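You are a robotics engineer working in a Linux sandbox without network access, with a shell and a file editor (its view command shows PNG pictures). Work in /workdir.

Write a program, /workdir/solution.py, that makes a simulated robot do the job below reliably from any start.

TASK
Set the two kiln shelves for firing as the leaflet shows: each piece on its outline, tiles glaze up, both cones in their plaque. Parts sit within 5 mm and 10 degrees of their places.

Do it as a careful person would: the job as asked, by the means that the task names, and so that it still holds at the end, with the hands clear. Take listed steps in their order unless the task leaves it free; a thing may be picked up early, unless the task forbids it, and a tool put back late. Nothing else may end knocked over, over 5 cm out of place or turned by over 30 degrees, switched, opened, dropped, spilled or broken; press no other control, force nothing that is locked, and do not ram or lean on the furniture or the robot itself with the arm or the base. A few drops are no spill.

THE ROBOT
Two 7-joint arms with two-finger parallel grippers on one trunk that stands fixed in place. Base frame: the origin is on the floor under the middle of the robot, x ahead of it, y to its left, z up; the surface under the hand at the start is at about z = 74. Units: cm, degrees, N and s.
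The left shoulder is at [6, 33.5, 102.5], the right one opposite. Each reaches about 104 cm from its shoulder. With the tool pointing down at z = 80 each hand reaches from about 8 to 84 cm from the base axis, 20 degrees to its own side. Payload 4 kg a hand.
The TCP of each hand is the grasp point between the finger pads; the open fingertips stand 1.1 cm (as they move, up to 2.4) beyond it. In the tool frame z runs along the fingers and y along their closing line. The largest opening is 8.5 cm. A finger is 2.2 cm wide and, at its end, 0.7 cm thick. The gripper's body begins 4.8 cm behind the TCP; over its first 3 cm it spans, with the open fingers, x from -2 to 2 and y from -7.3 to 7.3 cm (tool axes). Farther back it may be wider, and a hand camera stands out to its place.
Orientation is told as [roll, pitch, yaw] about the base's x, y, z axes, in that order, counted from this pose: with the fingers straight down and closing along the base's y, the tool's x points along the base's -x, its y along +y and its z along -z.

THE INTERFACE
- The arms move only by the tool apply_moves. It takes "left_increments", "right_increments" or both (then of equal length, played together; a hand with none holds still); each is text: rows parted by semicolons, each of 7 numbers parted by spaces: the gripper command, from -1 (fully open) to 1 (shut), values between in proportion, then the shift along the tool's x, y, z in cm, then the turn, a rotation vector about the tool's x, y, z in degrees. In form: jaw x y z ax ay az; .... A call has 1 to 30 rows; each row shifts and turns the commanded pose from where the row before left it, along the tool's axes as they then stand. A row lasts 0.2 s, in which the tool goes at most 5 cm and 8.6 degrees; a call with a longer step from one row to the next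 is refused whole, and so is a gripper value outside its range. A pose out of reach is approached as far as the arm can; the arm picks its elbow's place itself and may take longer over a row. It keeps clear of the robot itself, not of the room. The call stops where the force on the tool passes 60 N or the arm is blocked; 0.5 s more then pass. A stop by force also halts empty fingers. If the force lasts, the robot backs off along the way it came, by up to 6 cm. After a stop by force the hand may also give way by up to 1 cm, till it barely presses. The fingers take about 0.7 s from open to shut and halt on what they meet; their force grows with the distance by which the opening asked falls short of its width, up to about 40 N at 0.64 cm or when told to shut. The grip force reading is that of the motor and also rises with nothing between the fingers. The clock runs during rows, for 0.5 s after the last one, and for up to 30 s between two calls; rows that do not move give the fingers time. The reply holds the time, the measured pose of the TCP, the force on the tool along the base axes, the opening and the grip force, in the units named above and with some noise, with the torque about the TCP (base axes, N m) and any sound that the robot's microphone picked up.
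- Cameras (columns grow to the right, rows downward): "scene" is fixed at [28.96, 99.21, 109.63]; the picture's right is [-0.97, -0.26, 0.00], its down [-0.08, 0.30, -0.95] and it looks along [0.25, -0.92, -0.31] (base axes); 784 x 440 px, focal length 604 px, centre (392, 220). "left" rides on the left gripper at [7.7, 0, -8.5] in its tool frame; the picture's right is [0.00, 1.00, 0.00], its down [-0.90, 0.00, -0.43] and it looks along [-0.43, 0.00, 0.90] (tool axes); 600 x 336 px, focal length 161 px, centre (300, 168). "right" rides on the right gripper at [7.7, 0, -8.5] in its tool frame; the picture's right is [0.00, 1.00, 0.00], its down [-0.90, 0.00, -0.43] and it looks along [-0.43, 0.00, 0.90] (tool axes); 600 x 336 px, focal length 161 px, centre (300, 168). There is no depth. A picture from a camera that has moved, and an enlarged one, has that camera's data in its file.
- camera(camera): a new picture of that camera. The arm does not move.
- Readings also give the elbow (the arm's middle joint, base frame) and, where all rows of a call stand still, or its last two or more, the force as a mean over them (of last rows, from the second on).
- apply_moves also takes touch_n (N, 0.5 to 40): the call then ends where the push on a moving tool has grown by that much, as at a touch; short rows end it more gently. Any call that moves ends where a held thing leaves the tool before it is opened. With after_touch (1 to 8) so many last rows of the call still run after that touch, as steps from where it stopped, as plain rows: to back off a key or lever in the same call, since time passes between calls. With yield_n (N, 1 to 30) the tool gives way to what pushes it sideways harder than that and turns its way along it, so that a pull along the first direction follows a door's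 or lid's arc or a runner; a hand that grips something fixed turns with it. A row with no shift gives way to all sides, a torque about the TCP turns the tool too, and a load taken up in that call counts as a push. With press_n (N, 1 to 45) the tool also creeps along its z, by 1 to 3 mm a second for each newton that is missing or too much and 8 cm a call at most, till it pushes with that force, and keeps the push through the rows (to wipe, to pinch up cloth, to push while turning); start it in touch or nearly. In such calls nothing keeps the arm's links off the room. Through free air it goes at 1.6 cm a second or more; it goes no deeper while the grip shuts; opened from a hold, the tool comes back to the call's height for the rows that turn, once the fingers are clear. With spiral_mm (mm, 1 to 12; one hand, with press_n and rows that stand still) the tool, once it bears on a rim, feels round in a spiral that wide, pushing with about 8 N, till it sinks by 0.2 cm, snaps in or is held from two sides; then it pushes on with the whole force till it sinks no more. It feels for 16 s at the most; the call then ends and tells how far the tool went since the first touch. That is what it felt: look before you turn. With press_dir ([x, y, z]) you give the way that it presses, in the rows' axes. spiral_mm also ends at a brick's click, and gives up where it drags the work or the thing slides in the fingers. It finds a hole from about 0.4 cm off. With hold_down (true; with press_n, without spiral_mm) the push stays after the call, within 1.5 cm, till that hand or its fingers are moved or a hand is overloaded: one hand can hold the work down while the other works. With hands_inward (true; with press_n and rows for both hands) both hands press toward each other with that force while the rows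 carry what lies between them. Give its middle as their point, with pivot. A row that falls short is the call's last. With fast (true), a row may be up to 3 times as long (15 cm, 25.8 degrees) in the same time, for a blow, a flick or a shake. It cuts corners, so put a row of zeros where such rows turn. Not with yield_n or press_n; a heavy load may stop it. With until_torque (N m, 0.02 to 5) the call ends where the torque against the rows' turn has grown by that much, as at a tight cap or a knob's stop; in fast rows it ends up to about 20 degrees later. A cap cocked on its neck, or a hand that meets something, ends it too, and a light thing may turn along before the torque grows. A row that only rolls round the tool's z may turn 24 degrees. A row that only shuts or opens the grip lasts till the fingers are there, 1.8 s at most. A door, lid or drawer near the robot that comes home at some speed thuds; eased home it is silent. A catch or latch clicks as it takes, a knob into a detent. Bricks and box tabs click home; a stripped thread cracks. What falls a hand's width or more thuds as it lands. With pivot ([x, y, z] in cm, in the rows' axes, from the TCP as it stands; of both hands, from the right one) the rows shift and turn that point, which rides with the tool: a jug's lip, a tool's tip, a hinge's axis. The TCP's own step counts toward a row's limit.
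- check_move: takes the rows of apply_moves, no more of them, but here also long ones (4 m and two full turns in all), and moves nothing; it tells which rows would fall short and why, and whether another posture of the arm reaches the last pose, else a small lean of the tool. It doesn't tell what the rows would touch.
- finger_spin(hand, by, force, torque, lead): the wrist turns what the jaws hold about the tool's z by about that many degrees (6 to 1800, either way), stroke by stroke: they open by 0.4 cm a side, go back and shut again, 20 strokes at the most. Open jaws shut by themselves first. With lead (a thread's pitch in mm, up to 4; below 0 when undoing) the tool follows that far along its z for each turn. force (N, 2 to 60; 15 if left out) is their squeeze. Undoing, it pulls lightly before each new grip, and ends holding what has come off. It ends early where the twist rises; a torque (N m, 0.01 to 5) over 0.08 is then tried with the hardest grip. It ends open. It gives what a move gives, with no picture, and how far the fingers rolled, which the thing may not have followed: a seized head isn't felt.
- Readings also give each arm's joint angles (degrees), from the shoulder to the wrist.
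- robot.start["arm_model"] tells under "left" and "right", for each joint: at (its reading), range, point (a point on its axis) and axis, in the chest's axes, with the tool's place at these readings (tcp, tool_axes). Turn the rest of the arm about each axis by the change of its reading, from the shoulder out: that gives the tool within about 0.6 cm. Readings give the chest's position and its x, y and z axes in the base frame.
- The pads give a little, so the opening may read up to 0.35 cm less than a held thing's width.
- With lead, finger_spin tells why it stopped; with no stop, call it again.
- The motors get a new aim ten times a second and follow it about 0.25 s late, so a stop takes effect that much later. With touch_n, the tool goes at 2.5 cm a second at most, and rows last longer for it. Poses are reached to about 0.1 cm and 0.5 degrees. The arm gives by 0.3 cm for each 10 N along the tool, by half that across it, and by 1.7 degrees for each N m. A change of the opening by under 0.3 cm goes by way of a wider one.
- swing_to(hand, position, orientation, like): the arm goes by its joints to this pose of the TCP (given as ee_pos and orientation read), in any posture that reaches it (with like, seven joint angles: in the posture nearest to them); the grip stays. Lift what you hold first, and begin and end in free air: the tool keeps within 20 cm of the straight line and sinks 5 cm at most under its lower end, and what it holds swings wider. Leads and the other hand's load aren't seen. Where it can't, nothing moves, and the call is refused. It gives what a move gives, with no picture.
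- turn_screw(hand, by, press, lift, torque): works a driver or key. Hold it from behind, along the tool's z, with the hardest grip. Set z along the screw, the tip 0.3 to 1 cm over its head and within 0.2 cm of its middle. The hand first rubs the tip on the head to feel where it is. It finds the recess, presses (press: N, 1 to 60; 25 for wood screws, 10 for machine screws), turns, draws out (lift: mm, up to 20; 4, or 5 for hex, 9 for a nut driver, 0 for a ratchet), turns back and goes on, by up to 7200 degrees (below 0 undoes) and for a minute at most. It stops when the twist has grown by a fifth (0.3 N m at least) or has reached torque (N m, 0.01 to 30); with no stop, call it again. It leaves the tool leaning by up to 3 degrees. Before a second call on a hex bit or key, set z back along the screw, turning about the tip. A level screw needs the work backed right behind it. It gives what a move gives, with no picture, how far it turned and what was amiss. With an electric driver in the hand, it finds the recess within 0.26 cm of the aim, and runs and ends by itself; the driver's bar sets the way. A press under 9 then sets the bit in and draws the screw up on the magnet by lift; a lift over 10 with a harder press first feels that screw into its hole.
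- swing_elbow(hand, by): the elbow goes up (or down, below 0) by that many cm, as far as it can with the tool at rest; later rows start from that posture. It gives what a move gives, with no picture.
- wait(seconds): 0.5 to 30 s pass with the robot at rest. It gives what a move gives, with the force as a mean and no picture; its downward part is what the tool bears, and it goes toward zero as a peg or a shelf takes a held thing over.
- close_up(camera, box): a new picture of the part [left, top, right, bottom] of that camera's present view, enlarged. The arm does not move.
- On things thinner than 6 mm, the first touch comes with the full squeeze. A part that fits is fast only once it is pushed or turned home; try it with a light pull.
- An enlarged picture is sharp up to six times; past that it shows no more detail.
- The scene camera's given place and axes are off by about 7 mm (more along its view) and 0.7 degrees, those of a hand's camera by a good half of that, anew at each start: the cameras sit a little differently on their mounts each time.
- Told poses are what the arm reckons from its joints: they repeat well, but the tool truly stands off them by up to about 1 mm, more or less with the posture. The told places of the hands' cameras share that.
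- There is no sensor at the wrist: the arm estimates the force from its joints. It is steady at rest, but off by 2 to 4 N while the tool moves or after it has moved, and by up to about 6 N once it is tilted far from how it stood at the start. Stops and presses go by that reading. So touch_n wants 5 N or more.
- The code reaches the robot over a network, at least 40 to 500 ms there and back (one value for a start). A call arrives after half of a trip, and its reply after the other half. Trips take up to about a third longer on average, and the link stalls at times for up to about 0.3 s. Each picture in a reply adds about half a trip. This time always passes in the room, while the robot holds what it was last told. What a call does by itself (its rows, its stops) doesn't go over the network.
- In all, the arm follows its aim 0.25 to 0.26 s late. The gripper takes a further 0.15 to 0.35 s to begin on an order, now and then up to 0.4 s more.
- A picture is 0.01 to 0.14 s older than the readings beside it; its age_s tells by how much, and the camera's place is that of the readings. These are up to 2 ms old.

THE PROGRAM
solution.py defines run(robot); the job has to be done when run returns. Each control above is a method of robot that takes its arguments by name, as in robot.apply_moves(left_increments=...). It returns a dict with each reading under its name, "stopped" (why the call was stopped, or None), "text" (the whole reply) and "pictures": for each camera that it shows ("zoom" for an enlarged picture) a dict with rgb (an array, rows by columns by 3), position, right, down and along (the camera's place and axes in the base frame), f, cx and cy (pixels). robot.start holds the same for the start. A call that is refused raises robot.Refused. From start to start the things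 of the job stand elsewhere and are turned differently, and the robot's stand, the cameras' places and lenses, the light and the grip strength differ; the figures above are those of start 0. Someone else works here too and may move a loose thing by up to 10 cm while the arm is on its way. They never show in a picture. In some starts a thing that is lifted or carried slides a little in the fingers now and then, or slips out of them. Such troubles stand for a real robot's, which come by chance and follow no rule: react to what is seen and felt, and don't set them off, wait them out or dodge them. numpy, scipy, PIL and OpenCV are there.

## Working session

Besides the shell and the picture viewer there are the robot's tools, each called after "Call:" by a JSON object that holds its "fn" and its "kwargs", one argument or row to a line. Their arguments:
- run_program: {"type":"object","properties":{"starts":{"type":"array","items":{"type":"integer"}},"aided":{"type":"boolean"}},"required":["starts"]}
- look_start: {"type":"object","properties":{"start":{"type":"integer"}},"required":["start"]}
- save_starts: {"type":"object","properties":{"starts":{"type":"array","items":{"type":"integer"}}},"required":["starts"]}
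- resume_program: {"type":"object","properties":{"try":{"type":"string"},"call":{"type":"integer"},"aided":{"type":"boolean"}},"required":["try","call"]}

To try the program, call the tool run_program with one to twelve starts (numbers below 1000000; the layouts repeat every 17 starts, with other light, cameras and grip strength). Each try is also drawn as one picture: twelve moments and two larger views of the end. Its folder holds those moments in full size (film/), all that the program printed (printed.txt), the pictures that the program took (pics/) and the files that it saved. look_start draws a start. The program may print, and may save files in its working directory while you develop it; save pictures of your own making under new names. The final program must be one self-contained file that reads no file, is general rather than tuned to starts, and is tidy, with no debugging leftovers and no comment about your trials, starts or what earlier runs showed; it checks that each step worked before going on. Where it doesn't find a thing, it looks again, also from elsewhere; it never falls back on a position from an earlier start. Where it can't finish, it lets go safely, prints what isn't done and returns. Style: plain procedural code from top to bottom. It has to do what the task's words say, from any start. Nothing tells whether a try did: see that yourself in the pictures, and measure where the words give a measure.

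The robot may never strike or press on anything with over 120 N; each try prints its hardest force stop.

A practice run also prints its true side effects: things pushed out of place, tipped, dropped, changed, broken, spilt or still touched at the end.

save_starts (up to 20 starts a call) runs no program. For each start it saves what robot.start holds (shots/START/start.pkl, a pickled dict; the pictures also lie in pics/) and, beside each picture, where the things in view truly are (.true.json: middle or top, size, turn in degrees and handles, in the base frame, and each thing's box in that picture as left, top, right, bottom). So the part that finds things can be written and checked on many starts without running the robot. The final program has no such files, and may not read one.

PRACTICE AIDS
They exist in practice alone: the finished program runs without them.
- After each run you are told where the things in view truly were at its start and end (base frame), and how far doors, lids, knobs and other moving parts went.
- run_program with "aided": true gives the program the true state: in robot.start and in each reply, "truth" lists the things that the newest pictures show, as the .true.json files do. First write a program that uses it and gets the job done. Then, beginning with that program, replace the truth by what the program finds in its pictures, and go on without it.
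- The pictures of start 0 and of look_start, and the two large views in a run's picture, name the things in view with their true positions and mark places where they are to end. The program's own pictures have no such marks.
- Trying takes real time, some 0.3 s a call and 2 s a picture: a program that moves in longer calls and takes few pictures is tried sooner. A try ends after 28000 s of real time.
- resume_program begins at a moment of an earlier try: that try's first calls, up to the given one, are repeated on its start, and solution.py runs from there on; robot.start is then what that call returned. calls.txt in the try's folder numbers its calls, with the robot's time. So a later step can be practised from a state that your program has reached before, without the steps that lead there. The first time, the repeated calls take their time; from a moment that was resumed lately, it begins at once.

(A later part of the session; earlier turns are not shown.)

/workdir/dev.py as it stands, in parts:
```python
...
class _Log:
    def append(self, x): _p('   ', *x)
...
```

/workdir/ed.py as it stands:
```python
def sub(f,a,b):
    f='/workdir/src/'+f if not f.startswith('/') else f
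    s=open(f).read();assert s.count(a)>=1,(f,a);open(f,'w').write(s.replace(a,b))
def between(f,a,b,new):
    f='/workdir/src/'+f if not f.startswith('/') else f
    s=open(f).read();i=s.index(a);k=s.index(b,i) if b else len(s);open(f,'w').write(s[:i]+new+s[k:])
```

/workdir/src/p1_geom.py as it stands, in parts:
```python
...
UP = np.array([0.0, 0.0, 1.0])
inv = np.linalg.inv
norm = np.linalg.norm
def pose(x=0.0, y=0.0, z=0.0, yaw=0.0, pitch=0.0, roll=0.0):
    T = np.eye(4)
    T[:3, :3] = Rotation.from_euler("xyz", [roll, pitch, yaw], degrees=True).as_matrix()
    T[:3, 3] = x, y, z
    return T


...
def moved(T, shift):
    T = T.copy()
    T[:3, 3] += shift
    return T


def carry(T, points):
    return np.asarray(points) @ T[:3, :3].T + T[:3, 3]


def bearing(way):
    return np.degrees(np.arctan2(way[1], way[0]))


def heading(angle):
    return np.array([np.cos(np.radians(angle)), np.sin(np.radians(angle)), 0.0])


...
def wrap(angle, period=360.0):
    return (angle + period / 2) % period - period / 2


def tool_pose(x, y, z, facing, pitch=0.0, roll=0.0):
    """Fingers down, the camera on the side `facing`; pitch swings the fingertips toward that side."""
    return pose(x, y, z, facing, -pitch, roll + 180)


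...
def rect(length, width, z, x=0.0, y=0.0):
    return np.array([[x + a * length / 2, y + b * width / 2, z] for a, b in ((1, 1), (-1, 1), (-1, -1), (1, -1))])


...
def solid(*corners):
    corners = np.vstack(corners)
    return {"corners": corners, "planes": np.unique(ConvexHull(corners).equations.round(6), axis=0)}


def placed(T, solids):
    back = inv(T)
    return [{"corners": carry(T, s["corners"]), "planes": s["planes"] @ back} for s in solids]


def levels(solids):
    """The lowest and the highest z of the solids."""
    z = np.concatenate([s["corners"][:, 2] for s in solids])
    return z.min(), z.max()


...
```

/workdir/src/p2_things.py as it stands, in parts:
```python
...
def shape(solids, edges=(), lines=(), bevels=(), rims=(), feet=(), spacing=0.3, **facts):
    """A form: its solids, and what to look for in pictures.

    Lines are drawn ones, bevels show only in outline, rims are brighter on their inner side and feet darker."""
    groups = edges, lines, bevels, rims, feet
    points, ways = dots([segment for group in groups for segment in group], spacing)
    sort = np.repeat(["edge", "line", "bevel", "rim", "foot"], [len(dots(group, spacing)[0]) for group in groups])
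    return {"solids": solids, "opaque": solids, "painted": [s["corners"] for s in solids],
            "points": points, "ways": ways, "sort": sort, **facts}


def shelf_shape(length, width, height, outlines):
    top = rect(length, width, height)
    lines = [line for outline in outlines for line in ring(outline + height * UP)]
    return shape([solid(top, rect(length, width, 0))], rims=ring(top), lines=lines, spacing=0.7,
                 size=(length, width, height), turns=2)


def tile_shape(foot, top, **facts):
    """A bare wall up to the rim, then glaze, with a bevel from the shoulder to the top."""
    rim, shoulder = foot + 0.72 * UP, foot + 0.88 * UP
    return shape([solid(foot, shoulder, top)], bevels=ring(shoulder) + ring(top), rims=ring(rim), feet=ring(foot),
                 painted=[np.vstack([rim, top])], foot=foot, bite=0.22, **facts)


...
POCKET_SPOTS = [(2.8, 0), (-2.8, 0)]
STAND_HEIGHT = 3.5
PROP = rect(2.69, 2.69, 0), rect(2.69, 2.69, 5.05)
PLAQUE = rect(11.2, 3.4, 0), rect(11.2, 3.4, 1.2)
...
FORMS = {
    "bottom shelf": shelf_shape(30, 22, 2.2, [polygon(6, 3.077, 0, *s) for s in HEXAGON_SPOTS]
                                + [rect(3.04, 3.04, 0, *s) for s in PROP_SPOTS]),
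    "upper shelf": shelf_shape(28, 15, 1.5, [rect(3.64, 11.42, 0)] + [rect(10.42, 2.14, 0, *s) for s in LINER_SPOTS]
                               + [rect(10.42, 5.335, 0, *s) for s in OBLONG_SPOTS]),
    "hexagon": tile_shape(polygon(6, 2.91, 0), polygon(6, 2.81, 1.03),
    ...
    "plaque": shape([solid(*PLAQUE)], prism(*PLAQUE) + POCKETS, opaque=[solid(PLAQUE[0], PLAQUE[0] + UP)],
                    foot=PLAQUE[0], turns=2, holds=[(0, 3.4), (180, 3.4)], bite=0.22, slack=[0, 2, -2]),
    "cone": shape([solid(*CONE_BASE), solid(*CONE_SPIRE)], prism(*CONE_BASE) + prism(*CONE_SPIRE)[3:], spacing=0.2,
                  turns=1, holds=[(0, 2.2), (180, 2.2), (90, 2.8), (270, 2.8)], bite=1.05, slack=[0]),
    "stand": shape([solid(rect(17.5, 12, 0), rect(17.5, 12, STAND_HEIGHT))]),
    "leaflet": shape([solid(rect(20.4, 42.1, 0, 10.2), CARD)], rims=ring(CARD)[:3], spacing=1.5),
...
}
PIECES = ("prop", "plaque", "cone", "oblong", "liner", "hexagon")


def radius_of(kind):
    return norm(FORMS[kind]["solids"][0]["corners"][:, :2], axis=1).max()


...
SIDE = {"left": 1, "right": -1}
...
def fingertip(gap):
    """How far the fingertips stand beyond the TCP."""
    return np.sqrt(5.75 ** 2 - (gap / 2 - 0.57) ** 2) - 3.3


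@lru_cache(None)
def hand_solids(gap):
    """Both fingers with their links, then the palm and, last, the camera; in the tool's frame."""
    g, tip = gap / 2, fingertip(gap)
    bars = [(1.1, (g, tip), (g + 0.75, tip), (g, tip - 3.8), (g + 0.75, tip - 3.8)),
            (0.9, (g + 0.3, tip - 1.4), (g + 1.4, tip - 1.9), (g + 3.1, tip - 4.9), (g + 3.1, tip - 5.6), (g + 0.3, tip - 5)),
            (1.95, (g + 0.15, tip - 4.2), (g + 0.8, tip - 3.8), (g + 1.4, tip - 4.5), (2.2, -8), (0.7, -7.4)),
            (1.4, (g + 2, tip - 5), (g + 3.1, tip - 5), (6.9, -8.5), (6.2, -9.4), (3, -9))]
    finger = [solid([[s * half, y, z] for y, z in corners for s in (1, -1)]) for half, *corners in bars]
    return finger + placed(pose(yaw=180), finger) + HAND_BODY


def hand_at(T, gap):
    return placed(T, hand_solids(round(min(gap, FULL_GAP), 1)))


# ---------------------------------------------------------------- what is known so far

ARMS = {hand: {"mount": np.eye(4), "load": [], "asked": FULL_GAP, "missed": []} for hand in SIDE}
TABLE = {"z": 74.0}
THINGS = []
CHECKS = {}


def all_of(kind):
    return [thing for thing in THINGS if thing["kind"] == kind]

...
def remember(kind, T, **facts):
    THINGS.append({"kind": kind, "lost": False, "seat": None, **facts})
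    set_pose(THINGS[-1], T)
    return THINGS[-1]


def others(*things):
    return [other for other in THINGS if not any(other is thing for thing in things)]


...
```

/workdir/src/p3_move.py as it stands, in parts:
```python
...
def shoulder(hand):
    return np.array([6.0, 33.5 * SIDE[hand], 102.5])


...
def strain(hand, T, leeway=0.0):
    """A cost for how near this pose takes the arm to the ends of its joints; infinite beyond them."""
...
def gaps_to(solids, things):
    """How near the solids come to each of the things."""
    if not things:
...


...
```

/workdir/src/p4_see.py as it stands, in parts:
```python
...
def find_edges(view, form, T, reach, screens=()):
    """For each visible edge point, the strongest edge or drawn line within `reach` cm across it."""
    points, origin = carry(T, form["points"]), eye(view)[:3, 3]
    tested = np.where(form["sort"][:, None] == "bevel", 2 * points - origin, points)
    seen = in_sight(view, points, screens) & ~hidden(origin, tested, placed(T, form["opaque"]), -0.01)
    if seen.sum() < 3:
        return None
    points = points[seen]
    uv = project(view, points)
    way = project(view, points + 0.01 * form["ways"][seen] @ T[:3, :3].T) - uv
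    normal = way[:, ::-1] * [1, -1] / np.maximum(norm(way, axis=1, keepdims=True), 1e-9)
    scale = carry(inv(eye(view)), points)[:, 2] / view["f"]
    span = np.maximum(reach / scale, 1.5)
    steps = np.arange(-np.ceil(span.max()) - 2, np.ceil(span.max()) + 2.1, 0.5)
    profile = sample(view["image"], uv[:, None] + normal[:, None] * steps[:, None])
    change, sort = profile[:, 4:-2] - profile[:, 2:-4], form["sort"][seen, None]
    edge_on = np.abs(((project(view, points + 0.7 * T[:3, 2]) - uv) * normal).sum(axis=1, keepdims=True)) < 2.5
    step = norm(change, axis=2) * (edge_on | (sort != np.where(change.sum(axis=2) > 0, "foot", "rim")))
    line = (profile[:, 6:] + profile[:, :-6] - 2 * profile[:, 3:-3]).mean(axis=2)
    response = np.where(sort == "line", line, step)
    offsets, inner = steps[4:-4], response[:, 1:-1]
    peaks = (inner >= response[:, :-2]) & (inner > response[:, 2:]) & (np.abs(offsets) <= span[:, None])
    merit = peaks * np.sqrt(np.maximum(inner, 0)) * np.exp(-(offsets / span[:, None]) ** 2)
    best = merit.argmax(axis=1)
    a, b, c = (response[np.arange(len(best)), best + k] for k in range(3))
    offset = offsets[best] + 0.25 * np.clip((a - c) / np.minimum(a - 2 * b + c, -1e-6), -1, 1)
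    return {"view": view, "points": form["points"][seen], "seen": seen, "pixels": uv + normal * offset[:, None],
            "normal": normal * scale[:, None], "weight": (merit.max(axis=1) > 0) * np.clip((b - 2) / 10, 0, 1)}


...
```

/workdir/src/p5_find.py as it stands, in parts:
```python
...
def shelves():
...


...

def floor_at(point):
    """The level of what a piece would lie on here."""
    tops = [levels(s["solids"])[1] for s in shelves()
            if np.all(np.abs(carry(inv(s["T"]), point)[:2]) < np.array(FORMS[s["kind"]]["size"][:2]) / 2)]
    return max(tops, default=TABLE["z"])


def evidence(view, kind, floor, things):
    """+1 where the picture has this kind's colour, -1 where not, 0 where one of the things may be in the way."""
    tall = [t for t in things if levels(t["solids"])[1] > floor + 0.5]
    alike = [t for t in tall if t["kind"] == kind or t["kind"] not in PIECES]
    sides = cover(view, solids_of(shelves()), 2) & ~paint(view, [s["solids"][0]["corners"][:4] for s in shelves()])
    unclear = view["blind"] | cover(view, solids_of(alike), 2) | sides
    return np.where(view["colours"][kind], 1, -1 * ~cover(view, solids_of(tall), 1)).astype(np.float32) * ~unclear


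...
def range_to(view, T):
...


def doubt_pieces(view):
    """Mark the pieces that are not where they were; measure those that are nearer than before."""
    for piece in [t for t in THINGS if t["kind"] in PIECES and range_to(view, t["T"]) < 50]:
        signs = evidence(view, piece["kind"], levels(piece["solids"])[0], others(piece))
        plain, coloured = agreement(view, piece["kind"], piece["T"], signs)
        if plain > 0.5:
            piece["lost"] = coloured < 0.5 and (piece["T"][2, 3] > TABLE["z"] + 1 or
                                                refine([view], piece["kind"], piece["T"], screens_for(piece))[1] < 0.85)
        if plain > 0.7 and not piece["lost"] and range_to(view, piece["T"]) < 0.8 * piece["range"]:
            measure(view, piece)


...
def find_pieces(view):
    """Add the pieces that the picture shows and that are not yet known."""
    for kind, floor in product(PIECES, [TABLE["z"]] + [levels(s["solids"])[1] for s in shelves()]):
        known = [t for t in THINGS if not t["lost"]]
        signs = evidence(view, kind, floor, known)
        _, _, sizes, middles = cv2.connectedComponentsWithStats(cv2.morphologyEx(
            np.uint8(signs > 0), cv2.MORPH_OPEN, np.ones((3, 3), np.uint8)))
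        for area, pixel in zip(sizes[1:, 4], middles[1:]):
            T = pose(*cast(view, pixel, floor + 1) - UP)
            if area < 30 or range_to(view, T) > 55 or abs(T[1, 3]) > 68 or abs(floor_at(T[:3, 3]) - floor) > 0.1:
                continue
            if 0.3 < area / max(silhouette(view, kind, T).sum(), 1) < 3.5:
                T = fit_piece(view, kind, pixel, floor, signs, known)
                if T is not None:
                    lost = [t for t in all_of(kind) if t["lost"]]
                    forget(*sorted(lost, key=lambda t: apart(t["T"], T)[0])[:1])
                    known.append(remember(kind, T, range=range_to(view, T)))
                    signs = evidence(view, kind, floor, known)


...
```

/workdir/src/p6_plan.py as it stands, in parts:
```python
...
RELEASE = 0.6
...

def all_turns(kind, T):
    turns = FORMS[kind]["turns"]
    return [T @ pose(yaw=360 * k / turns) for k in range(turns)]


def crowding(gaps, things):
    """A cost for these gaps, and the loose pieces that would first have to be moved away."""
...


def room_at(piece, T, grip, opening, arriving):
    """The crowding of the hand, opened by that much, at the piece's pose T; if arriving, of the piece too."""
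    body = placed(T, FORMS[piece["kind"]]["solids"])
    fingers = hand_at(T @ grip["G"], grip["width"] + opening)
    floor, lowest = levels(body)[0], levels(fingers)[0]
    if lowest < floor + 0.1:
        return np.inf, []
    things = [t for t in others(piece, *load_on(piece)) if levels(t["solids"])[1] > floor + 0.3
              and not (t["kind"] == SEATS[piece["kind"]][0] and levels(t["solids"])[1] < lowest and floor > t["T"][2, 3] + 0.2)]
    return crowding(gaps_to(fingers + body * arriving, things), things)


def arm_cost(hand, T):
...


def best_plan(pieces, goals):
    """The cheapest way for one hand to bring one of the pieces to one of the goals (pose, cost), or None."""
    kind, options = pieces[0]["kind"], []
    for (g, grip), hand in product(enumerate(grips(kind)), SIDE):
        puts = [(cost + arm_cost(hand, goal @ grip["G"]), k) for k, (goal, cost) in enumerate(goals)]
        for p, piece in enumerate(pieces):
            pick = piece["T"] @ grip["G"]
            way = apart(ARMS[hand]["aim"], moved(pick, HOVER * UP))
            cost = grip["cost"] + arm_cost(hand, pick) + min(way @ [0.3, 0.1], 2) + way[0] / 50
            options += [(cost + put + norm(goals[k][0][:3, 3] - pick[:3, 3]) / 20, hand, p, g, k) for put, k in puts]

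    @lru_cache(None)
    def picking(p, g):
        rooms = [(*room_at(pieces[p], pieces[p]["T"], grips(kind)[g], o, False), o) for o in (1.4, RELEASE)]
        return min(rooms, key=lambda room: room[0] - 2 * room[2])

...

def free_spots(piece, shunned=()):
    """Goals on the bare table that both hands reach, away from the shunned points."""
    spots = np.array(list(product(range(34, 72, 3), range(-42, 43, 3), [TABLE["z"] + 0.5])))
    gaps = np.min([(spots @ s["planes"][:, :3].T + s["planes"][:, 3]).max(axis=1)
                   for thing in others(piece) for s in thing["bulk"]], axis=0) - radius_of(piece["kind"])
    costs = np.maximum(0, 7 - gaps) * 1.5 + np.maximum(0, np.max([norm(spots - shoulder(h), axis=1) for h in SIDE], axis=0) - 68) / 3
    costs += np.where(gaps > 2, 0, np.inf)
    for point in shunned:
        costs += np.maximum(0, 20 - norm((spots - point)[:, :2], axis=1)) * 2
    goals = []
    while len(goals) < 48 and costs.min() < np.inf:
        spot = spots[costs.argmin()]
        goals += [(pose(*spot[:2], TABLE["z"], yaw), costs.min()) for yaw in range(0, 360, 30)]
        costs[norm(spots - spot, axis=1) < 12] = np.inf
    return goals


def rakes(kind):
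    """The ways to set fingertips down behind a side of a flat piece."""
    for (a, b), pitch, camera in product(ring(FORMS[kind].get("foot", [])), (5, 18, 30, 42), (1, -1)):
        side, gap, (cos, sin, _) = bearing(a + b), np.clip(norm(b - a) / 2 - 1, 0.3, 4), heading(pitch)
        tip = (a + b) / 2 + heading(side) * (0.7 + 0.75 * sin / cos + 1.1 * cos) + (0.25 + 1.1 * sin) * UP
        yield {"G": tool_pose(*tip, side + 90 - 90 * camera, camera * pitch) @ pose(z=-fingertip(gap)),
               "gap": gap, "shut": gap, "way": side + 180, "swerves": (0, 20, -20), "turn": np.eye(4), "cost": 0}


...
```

View /workdir/my/m.png

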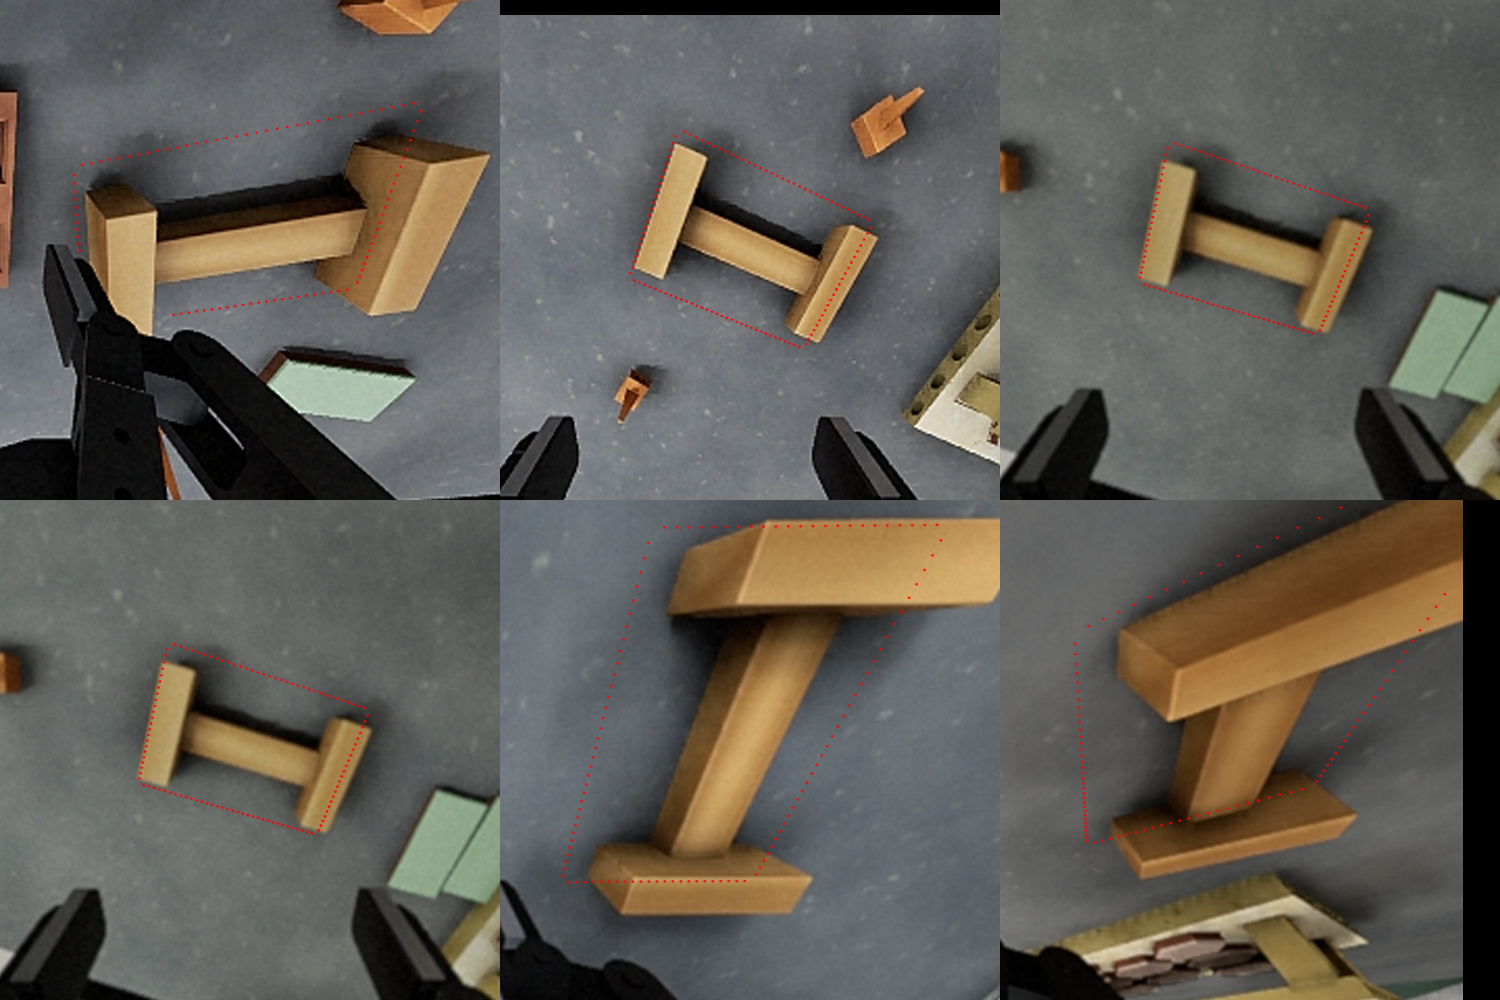

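```bash
cd /workdir && cp -r src src_bak_029 && cat ed.py && cat > e1.py <<'EOF'
from ed import *
# ---- forms
sub('p2_things.py','foot=foot, bite=0.22, **facts)','glazed=True, flat=True, bite=BITE, **facts)')
sub('p2_things.py','''                 size=(length, width, height), turns=2)
''','''                 size=(length, width, height), turns=2)
''')
sub('p2_things.py','''"painted": [s["corners"] for s in solids],
''','''"painted": [s["corners"] for s in solids], "glazed": False, "flat": False,
''')
sub('p2_things.py','STAND_HEIGHT = 3.5\n','BITE = 0.12\nSTAND_HEIGHT = 3.5\nSTAND_BARS = [(2.7, 9.3, 7), (2.7, 9.3, -7), (12, 3.1, 0)]\n')
sub('p2_things.py','foot=PLAQUE[0], turns=2, holds=[(0, 3.4), (180, 3.4)], bite=0.22,','flat=True, turns=2, holds=[(0, 3.4), (180, 3.4)], bite=BITE,')
sub('p2_things.py','bite=1.05','bite=0.85')
sub('p2_things.py','shape([solid(rect(17.5, 12, 0), rect(17.5, 12, STAND_HEIGHT))])','shape([solid(rect(a, b, 0, x), rect(a, b, STAND_HEIGHT, x)) for a, b, x in STAND_BARS])')
sub('p2_things.py','''def radius_of(kind):
    return norm(FORMS[kind]["solids"][0]["corners"][:, :2], axis=1).max()
''','''def corners_of(kind):
    return FORMS[kind]["solids"][0]["corners"]


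def radius_of(kind):
    return norm(corners_of(kind)[:, :2], axis=1).max()


def middle_of(kind, T):
    return carry(T, (corners_of(kind).min(axis=0) + corners_of(kind).max(axis=0)) / 2)


def resting(kind, posture):
    """The pose of a piece that lies over the origin in that posture."""
    turn = POSTURES[posture]
    return moved(turn, -np.r_[middle_of(kind, turn)[:2], carry(turn, corners_of(kind))[:, 2].min()])


def posture_of(kind, T):
    """The posture into which a piece so turned would settle."""
    return max(POSTURES, key=lambda name: POSTURES[name][2, :3] @ (T[2, :3] / np.ptp(corners_of(kind), axis=0)))
''')
sub('p2_things.py','''"liner", "hexagon")
''','''"liner", "hexagon")
POSTURES = {"upright": pose(), "upside down": pose(roll=180), "left up": pose(roll=90), "right up": pose(roll=-90),
            "back up": pose(pitch=90), "front up": pose(pitch=-90)}
''')
sub('p2_things.py','"lost": False, "seat": None,','"lost": False, "astray": False, "seat": None,')
# ---- seeing
sub('p4_see.py','''    step = norm(change, axis=2) * (edge_on | (sort''','''    step = norm(change, axis=2) * (edge_on | (T[2, 2] < 0.8) | (sort''')
between('p5_find.py','def floor_at(point):','def evidence(','''def floor_at(point, headroom=np.inf):
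    """The level of what a piece would lie on here, leaving out a shelf that is farther than that above the point."""
    tops = [levels(s["solids"])[1] for s in shelves()
            if np.all(np.abs(carry(inv(s["T"]), point)[:2]) < np.array(FORMS[s["kind"]]["size"][:2]) / 2)]
    return max([TABLE["z"], *(top for top in tops if top < point[2] + headroom)])


def floors():
    return [TABLE["z"], *(levels(shelf["solids"])[1] for shelf in shelves())]


def laid_flat(kind, T):
    """The pose in which a piece would come to rest from this one, with no other piece in its way."""
    middle, rest = middle_of(kind, T), resting(kind, posture_of(kind, T))
    return pose(*middle[:2], floor_at(middle, 0), bearing((T @ inv(rest))[:, 0])) @ rest


def patches(mask):
    """The area and the middle of each patch in the mask."""
    solid_part = cv2.morphologyEx(np.uint8(mask), cv2.MORPH_OPEN, np.ones((3, 3), np.uint8))
    _, _, sizes, middles = cv2.connectedComponentsWithStats(solid_part)
    return list(zip(sizes[1:, 4], middles[1:]))


''')
sub('p5_find.py','''if t["kind"] == kind or t["kind"] not in PIECES]''','''if t["kind"] == kind or t["kind"] not in PIECES or t["astray"]]''')
sub('p5_find.py','''if t["kind"] in PIECES and range_to(view, t["T"]) < 50]:''','''if t["kind"] in PIECES and not t["astray"] and range_to(view, t["T"]) < 50]:''')
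sub('p5_find.py','''product(PIECES, [TABLE["z"]] + [levels(s["solids"])[1] for s in shelves()]):''','''product(PIECES, floors()):''')
sub('p5_find.py','''        _, _, sizes, middles = cv2.connectedComponentsWithStats(cv2.morphologyEx(
            np.uint8(signs > 0), cv2.MORPH_OPEN, np.ones((3, 3), np.uint8)))
        for area, pixel in zip(sizes[1:, 4], middles[1:]):
''','''        for area, pixel in patches(signs > 0):
''')
# ---- planning
between('p6_plan.py','@lru_cache(None)\ndef grips','def all_turns','''@lru_cache(None)
def grips(kind, posture):
    """The ways to hold a piece that lies so: the tool's pose in its frame, the width held, and a cost.

    The steeply pitched ones can bring a fallen piece back to its feet."""
    form, rest, found = FORMS[kind], resting(kind, posture), []
    pitches, slack, bite = (0, 12, 22, 32, 45, -12, -22, -32), form["slack"], form["bite"]
    if posture != "upright":
        pitches, slack, bite = (0, 22, 45, 52, 58, -32, -38), [*slack, 0.6, -0.6], BITE + 0.08
    for (facing, width), pitch, offset in product(form["holds"], pitches, slack):
        closing, lean = rest[:3, :3] @ heading(facing + 90), np.sin(np.radians(pitch))
        if abs(closing[2]) < 0.1:
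            tip = heading(bearing(closing) - 90) * (offset + 0.6 * lean) + (bite + 1.1 * abs(lean)) * UP
            G = inv(rest) @ tool_pose(*tip, bearing(closing) - 90, pitch) @ pose(z=-fingertip(width))
            rights = pitch > 50 or (pitch < -30 and not form["flat"] and G[2, 2] < 0)
            cost = max(pitch / 8, -pitch / 5) + abs(offset) + 3 * (width - form["holds"][0][1])
            found.append({"G": G, "width": width, "cost": cost,
                          "handy": cost < 4.5 if posture == "upright" else rights and (form["flat"] or G[2, 2] < 0)})
    return found


def grips_at(kind, T):
    return grips(kind, posture_of(kind, T))


''')
sub('p6_plan.py','''    if lowest < floor + 0.1:''','''    if lowest < floor + 0.05 or abs((T @ grip["G"])[2, 1]) > 0.35:''')
sub('p6_plan.py','''    kind, options = pieces[0]["kind"], []
    for (g, grip), hand in product(enumerate(grips(kind)), SIDE):
        puts = [(cost + arm_cost(hand, goal @ grip["G"]), k) for k, (goal, cost) in enumerate(goals)]
''','''    holds, options = grips_at(pieces[0]["kind"], pieces[0]["T"]), []
    for (g, grip), hand in product(enumerate(holds), SIDE):
        if min(strain(hand, piece["T"] @ grip["G"]) for piece in pieces) == np.inf:
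            continue
        puts = [(cost + arm_cost(hand, goal @ grip["G"]), k) for k, (goal, cost) in enumerate(goals)
                if (goal @ grip["G"])[2, 2] < -0.5]
''')
s=open('src/p6_plan.py').read().replace('grips(kind)[g]','holds[g]');open('src/p6_plan.py','w').write(s)
sub('p6_plan.py','''def free_spots(piece, shunned=()):
    """Goals on the bare table that both hands reach, away from the shunned points."""
''','''def free_spots(piece, shunned=(), posture=None):
    """Goals on the bare table that both hands reach, away from the shunned points."""
    rest = resting(piece["kind"], posture or posture_of(piece["kind"], piece["T"]))
''')
sub('p6_plan.py','''(pose(*spot[:2], TABLE["z"], yaw), costs.min())''','''(pose(*spot[:2], TABLE["z"], yaw) @ rest, costs.min())''')
between('p6_plan.py','def rakes(kind):',None,'''def drags(piece):
    """The ways to press shut fingertips on the top of a piece that is not standing tall."""
    kind, corners = piece["kind"], piece["solids"][0]["corners"]
    if FORMS[kind]["flat"] or posture_of(kind, piece["T"]) != "upright":
        height = corners[:, 2].max()
        top = 0.85 * corners[corners[:, 2] > height - 0.4].mean(axis=0) + 0.15 * corners.mean(axis=0)
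        for facing, pitch in product(range(0, 360, 30), (0, 15, 30, 45)):
            cos, sin, _ = heading(pitch)
            corner = tool_pose(*top[:2], height + 0.4, facing, pitch)
            yield {"start": corner @ pose(1.1 * (pitch > 0), 0, -fingertip(0.3)), "gap": 0.3, "shut": None,
                   "askew": 0, "cost": pitch / 15}


def pinches(piece):
    """The grips on a standing piece set on askew, so that it may turn as the fingers shut."""
    kind = piece["kind"]
    if not FORMS[kind]["flat"] and posture_of(kind, piece["T"]) == "upright":
        for grip, askew in product(grips(kind, "upright"), (14, -14, 26, -26, 38, -38, 48, -48)):
            cos, sin, _ = heading(abs(askew))
            yield {"start": piece["T"] @ pose(yaw=askew) @ grip["G"], "askew": askew, "shut": grip["width"] - 1,
                   "gap": min((grip["width"] + 2.2 * sin) / cos, 2 * radius_of(kind)) + 0.8,
                   "cost": abs(askew) / 3 + grip["cost"] / 3}


def grip_cost(piece, T):
    """What the easiest handy grip on the piece would cost at this pose. Out of reach, nearer counts as better."""
    least = min(norm((T[:3, 3] - shoulder(hand))[:2]) for hand in SIDE) - 40
    least = least if least > 33 else 60 if piece["astray"] else np.inf
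    holds = [grip for grip in grips_at(piece["kind"], T) if grip["handy"]]
    costs = [grip["cost"] + min(arm_cost(hand, T @ grip["G"]) for hand in SIDE) for grip in holds]
    for k in np.argsort(costs):
        if costs[k] < least:
            least = min(least, costs[k] + room_at(piece, T, holds[k], RELEASE, True)[0])
    return least


def swept(solids, shift):
    return [solid(s["corners"], s["corners"] + shift) for s in solids]


def slide(piece, askew, pull, things):
    """Where the piece ends if it is turned and drawn so, what that costs, and the loose pieces in its way."""
    kind, T = piece["kind"], piece["T"]
    end = laid_flat(kind, moved(T @ pose(yaw=askew), pull))
    middle, floor = middle_of(kind, end), levels(piece["solids"])[0]
    if not (floor - 2.5 < floor_at(middle, 0) < floor + 0.3 and middle[0] > 33 and abs(middle[1]) < 62):
        return end, np.inf, []
    core = [solid(0.8 * s["corners"] + 0.2 * middle_of(kind, T)) for s in piece["solids"]]
    nearing = gaps_to(swept(core, pull), things) < gaps_to(core, things) - 0.05
    met = [thing for thing, nearer in zip(things, nearing) if nearer]
    cost, blockers = crowding(gaps_to(swept(piece["solids"] + placed(moved(end, -pull), FORMS[kind]["solids"]), pull), met), met)
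    # A leaning piece is drawn downhill; a tile on its edge is drawn so that it tips over with its glaze up.
    on_edge = FORMS[kind]["flat"] and abs(end[2, 2]) < 0.5
    downhill = (-T[:3, 2] if on_edge else T[:3, :3] @ end[2, :3]) * [1, 1, 0]
    cost += 50 * (norm(downhill) - downhill @ pull / norm(pull)) + abs(norm(pull) - 7) / 3
    return end, cost + grip_cost(piece, end) if cost < np.inf else cost, blockers


def plan_tow(piece):
    """How to draw a piece that no hand can lift along the table to where one can, or None."""
    above = [t for t in others(piece) if levels(t["solids"])[1] > levels(piece["solids"])[0] + 0.3]
    slides, options = {}, []
    for hold, hand in product([*drags(piece), *pinches(piece)], SIDE):
        start = hold["start"]
        cost = hold["cost"] + arm_cost(hand, start)
        if cost < np.inf and crowding(gaps_to(hand_at(start, hold["gap"]), above), above)[0] < np.inf:
            inward = bearing(shoulder(hand) - start[:3, 3])
            ways = [way for way in range(0, 360, 30) if not hold["askew"] or abs(wrap(way - inward)) < 45]
            for way, length in product(ways, (2, 4, 7, 11, 16)):
                pull, key = heading(way) * length, (hold["askew"], way, length)
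                if key not in slides:
                    slides[key] = slide(piece, hold["askew"], pull, above)
                end, onward, blockers = slides[key]
                if onward < np.inf:
                    options.append({**hold, "hand": hand, "pull": pull, "end": end, "blockers": blockers,
                                    "sites": [start[:3, 3], end[:3, 3]],
                                    "cost": cost + onward + arm_cost(hand, moved(start, pull))})
    best, least = None, np.inf
    for plan in sorted(options, key=lambda plan: plan["cost"])[:300]:
        if plan["cost"] < least:
            near, blockers = crowding(gaps_to(swept(hand_at(plan["start"], plan["gap"]), plan["pull"]), above), above)
            if plan["cost"] + near < least:
                best, least = {**plan, "blockers": plan["blockers"] + blockers}, plan["cost"] + near
    return best


''')
EOF
python3 e1.py; grep -n "grips(" src/*.py
```

```text
def sub(f,a,b):
    f='/workdir/src/'+f if not f.startswith('/') else f
    s=open(f).read();assert s.count(a)>=1,(f,a);open(f,'w').write(s.replace(a,b))
def between(f,a,b,new):
    f='/workdir/src/'+f if not f.startswith('/') else f
    s=open(f).read();i=s.index(a);k=s.index(b,i) if b else len(s);open(f,'w').write(s[:i]+new+s[k:])
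src/p6_plan.py:9:def grips(kind, posture):
src/p6_plan.py:30:    return grips(kind, posture_of(kind, T))
src/p6_plan.py:133:        for grip, askew in product(grips(kind, "upright"), (14, -14, 26, -26, 38, -38, 48, -48)):
src/p7_pieces.py:316:            for grip, hand, (goal, _) in product(grips(piece["kind"]), SIDE, goals) if grip["cost"] < 3]
```

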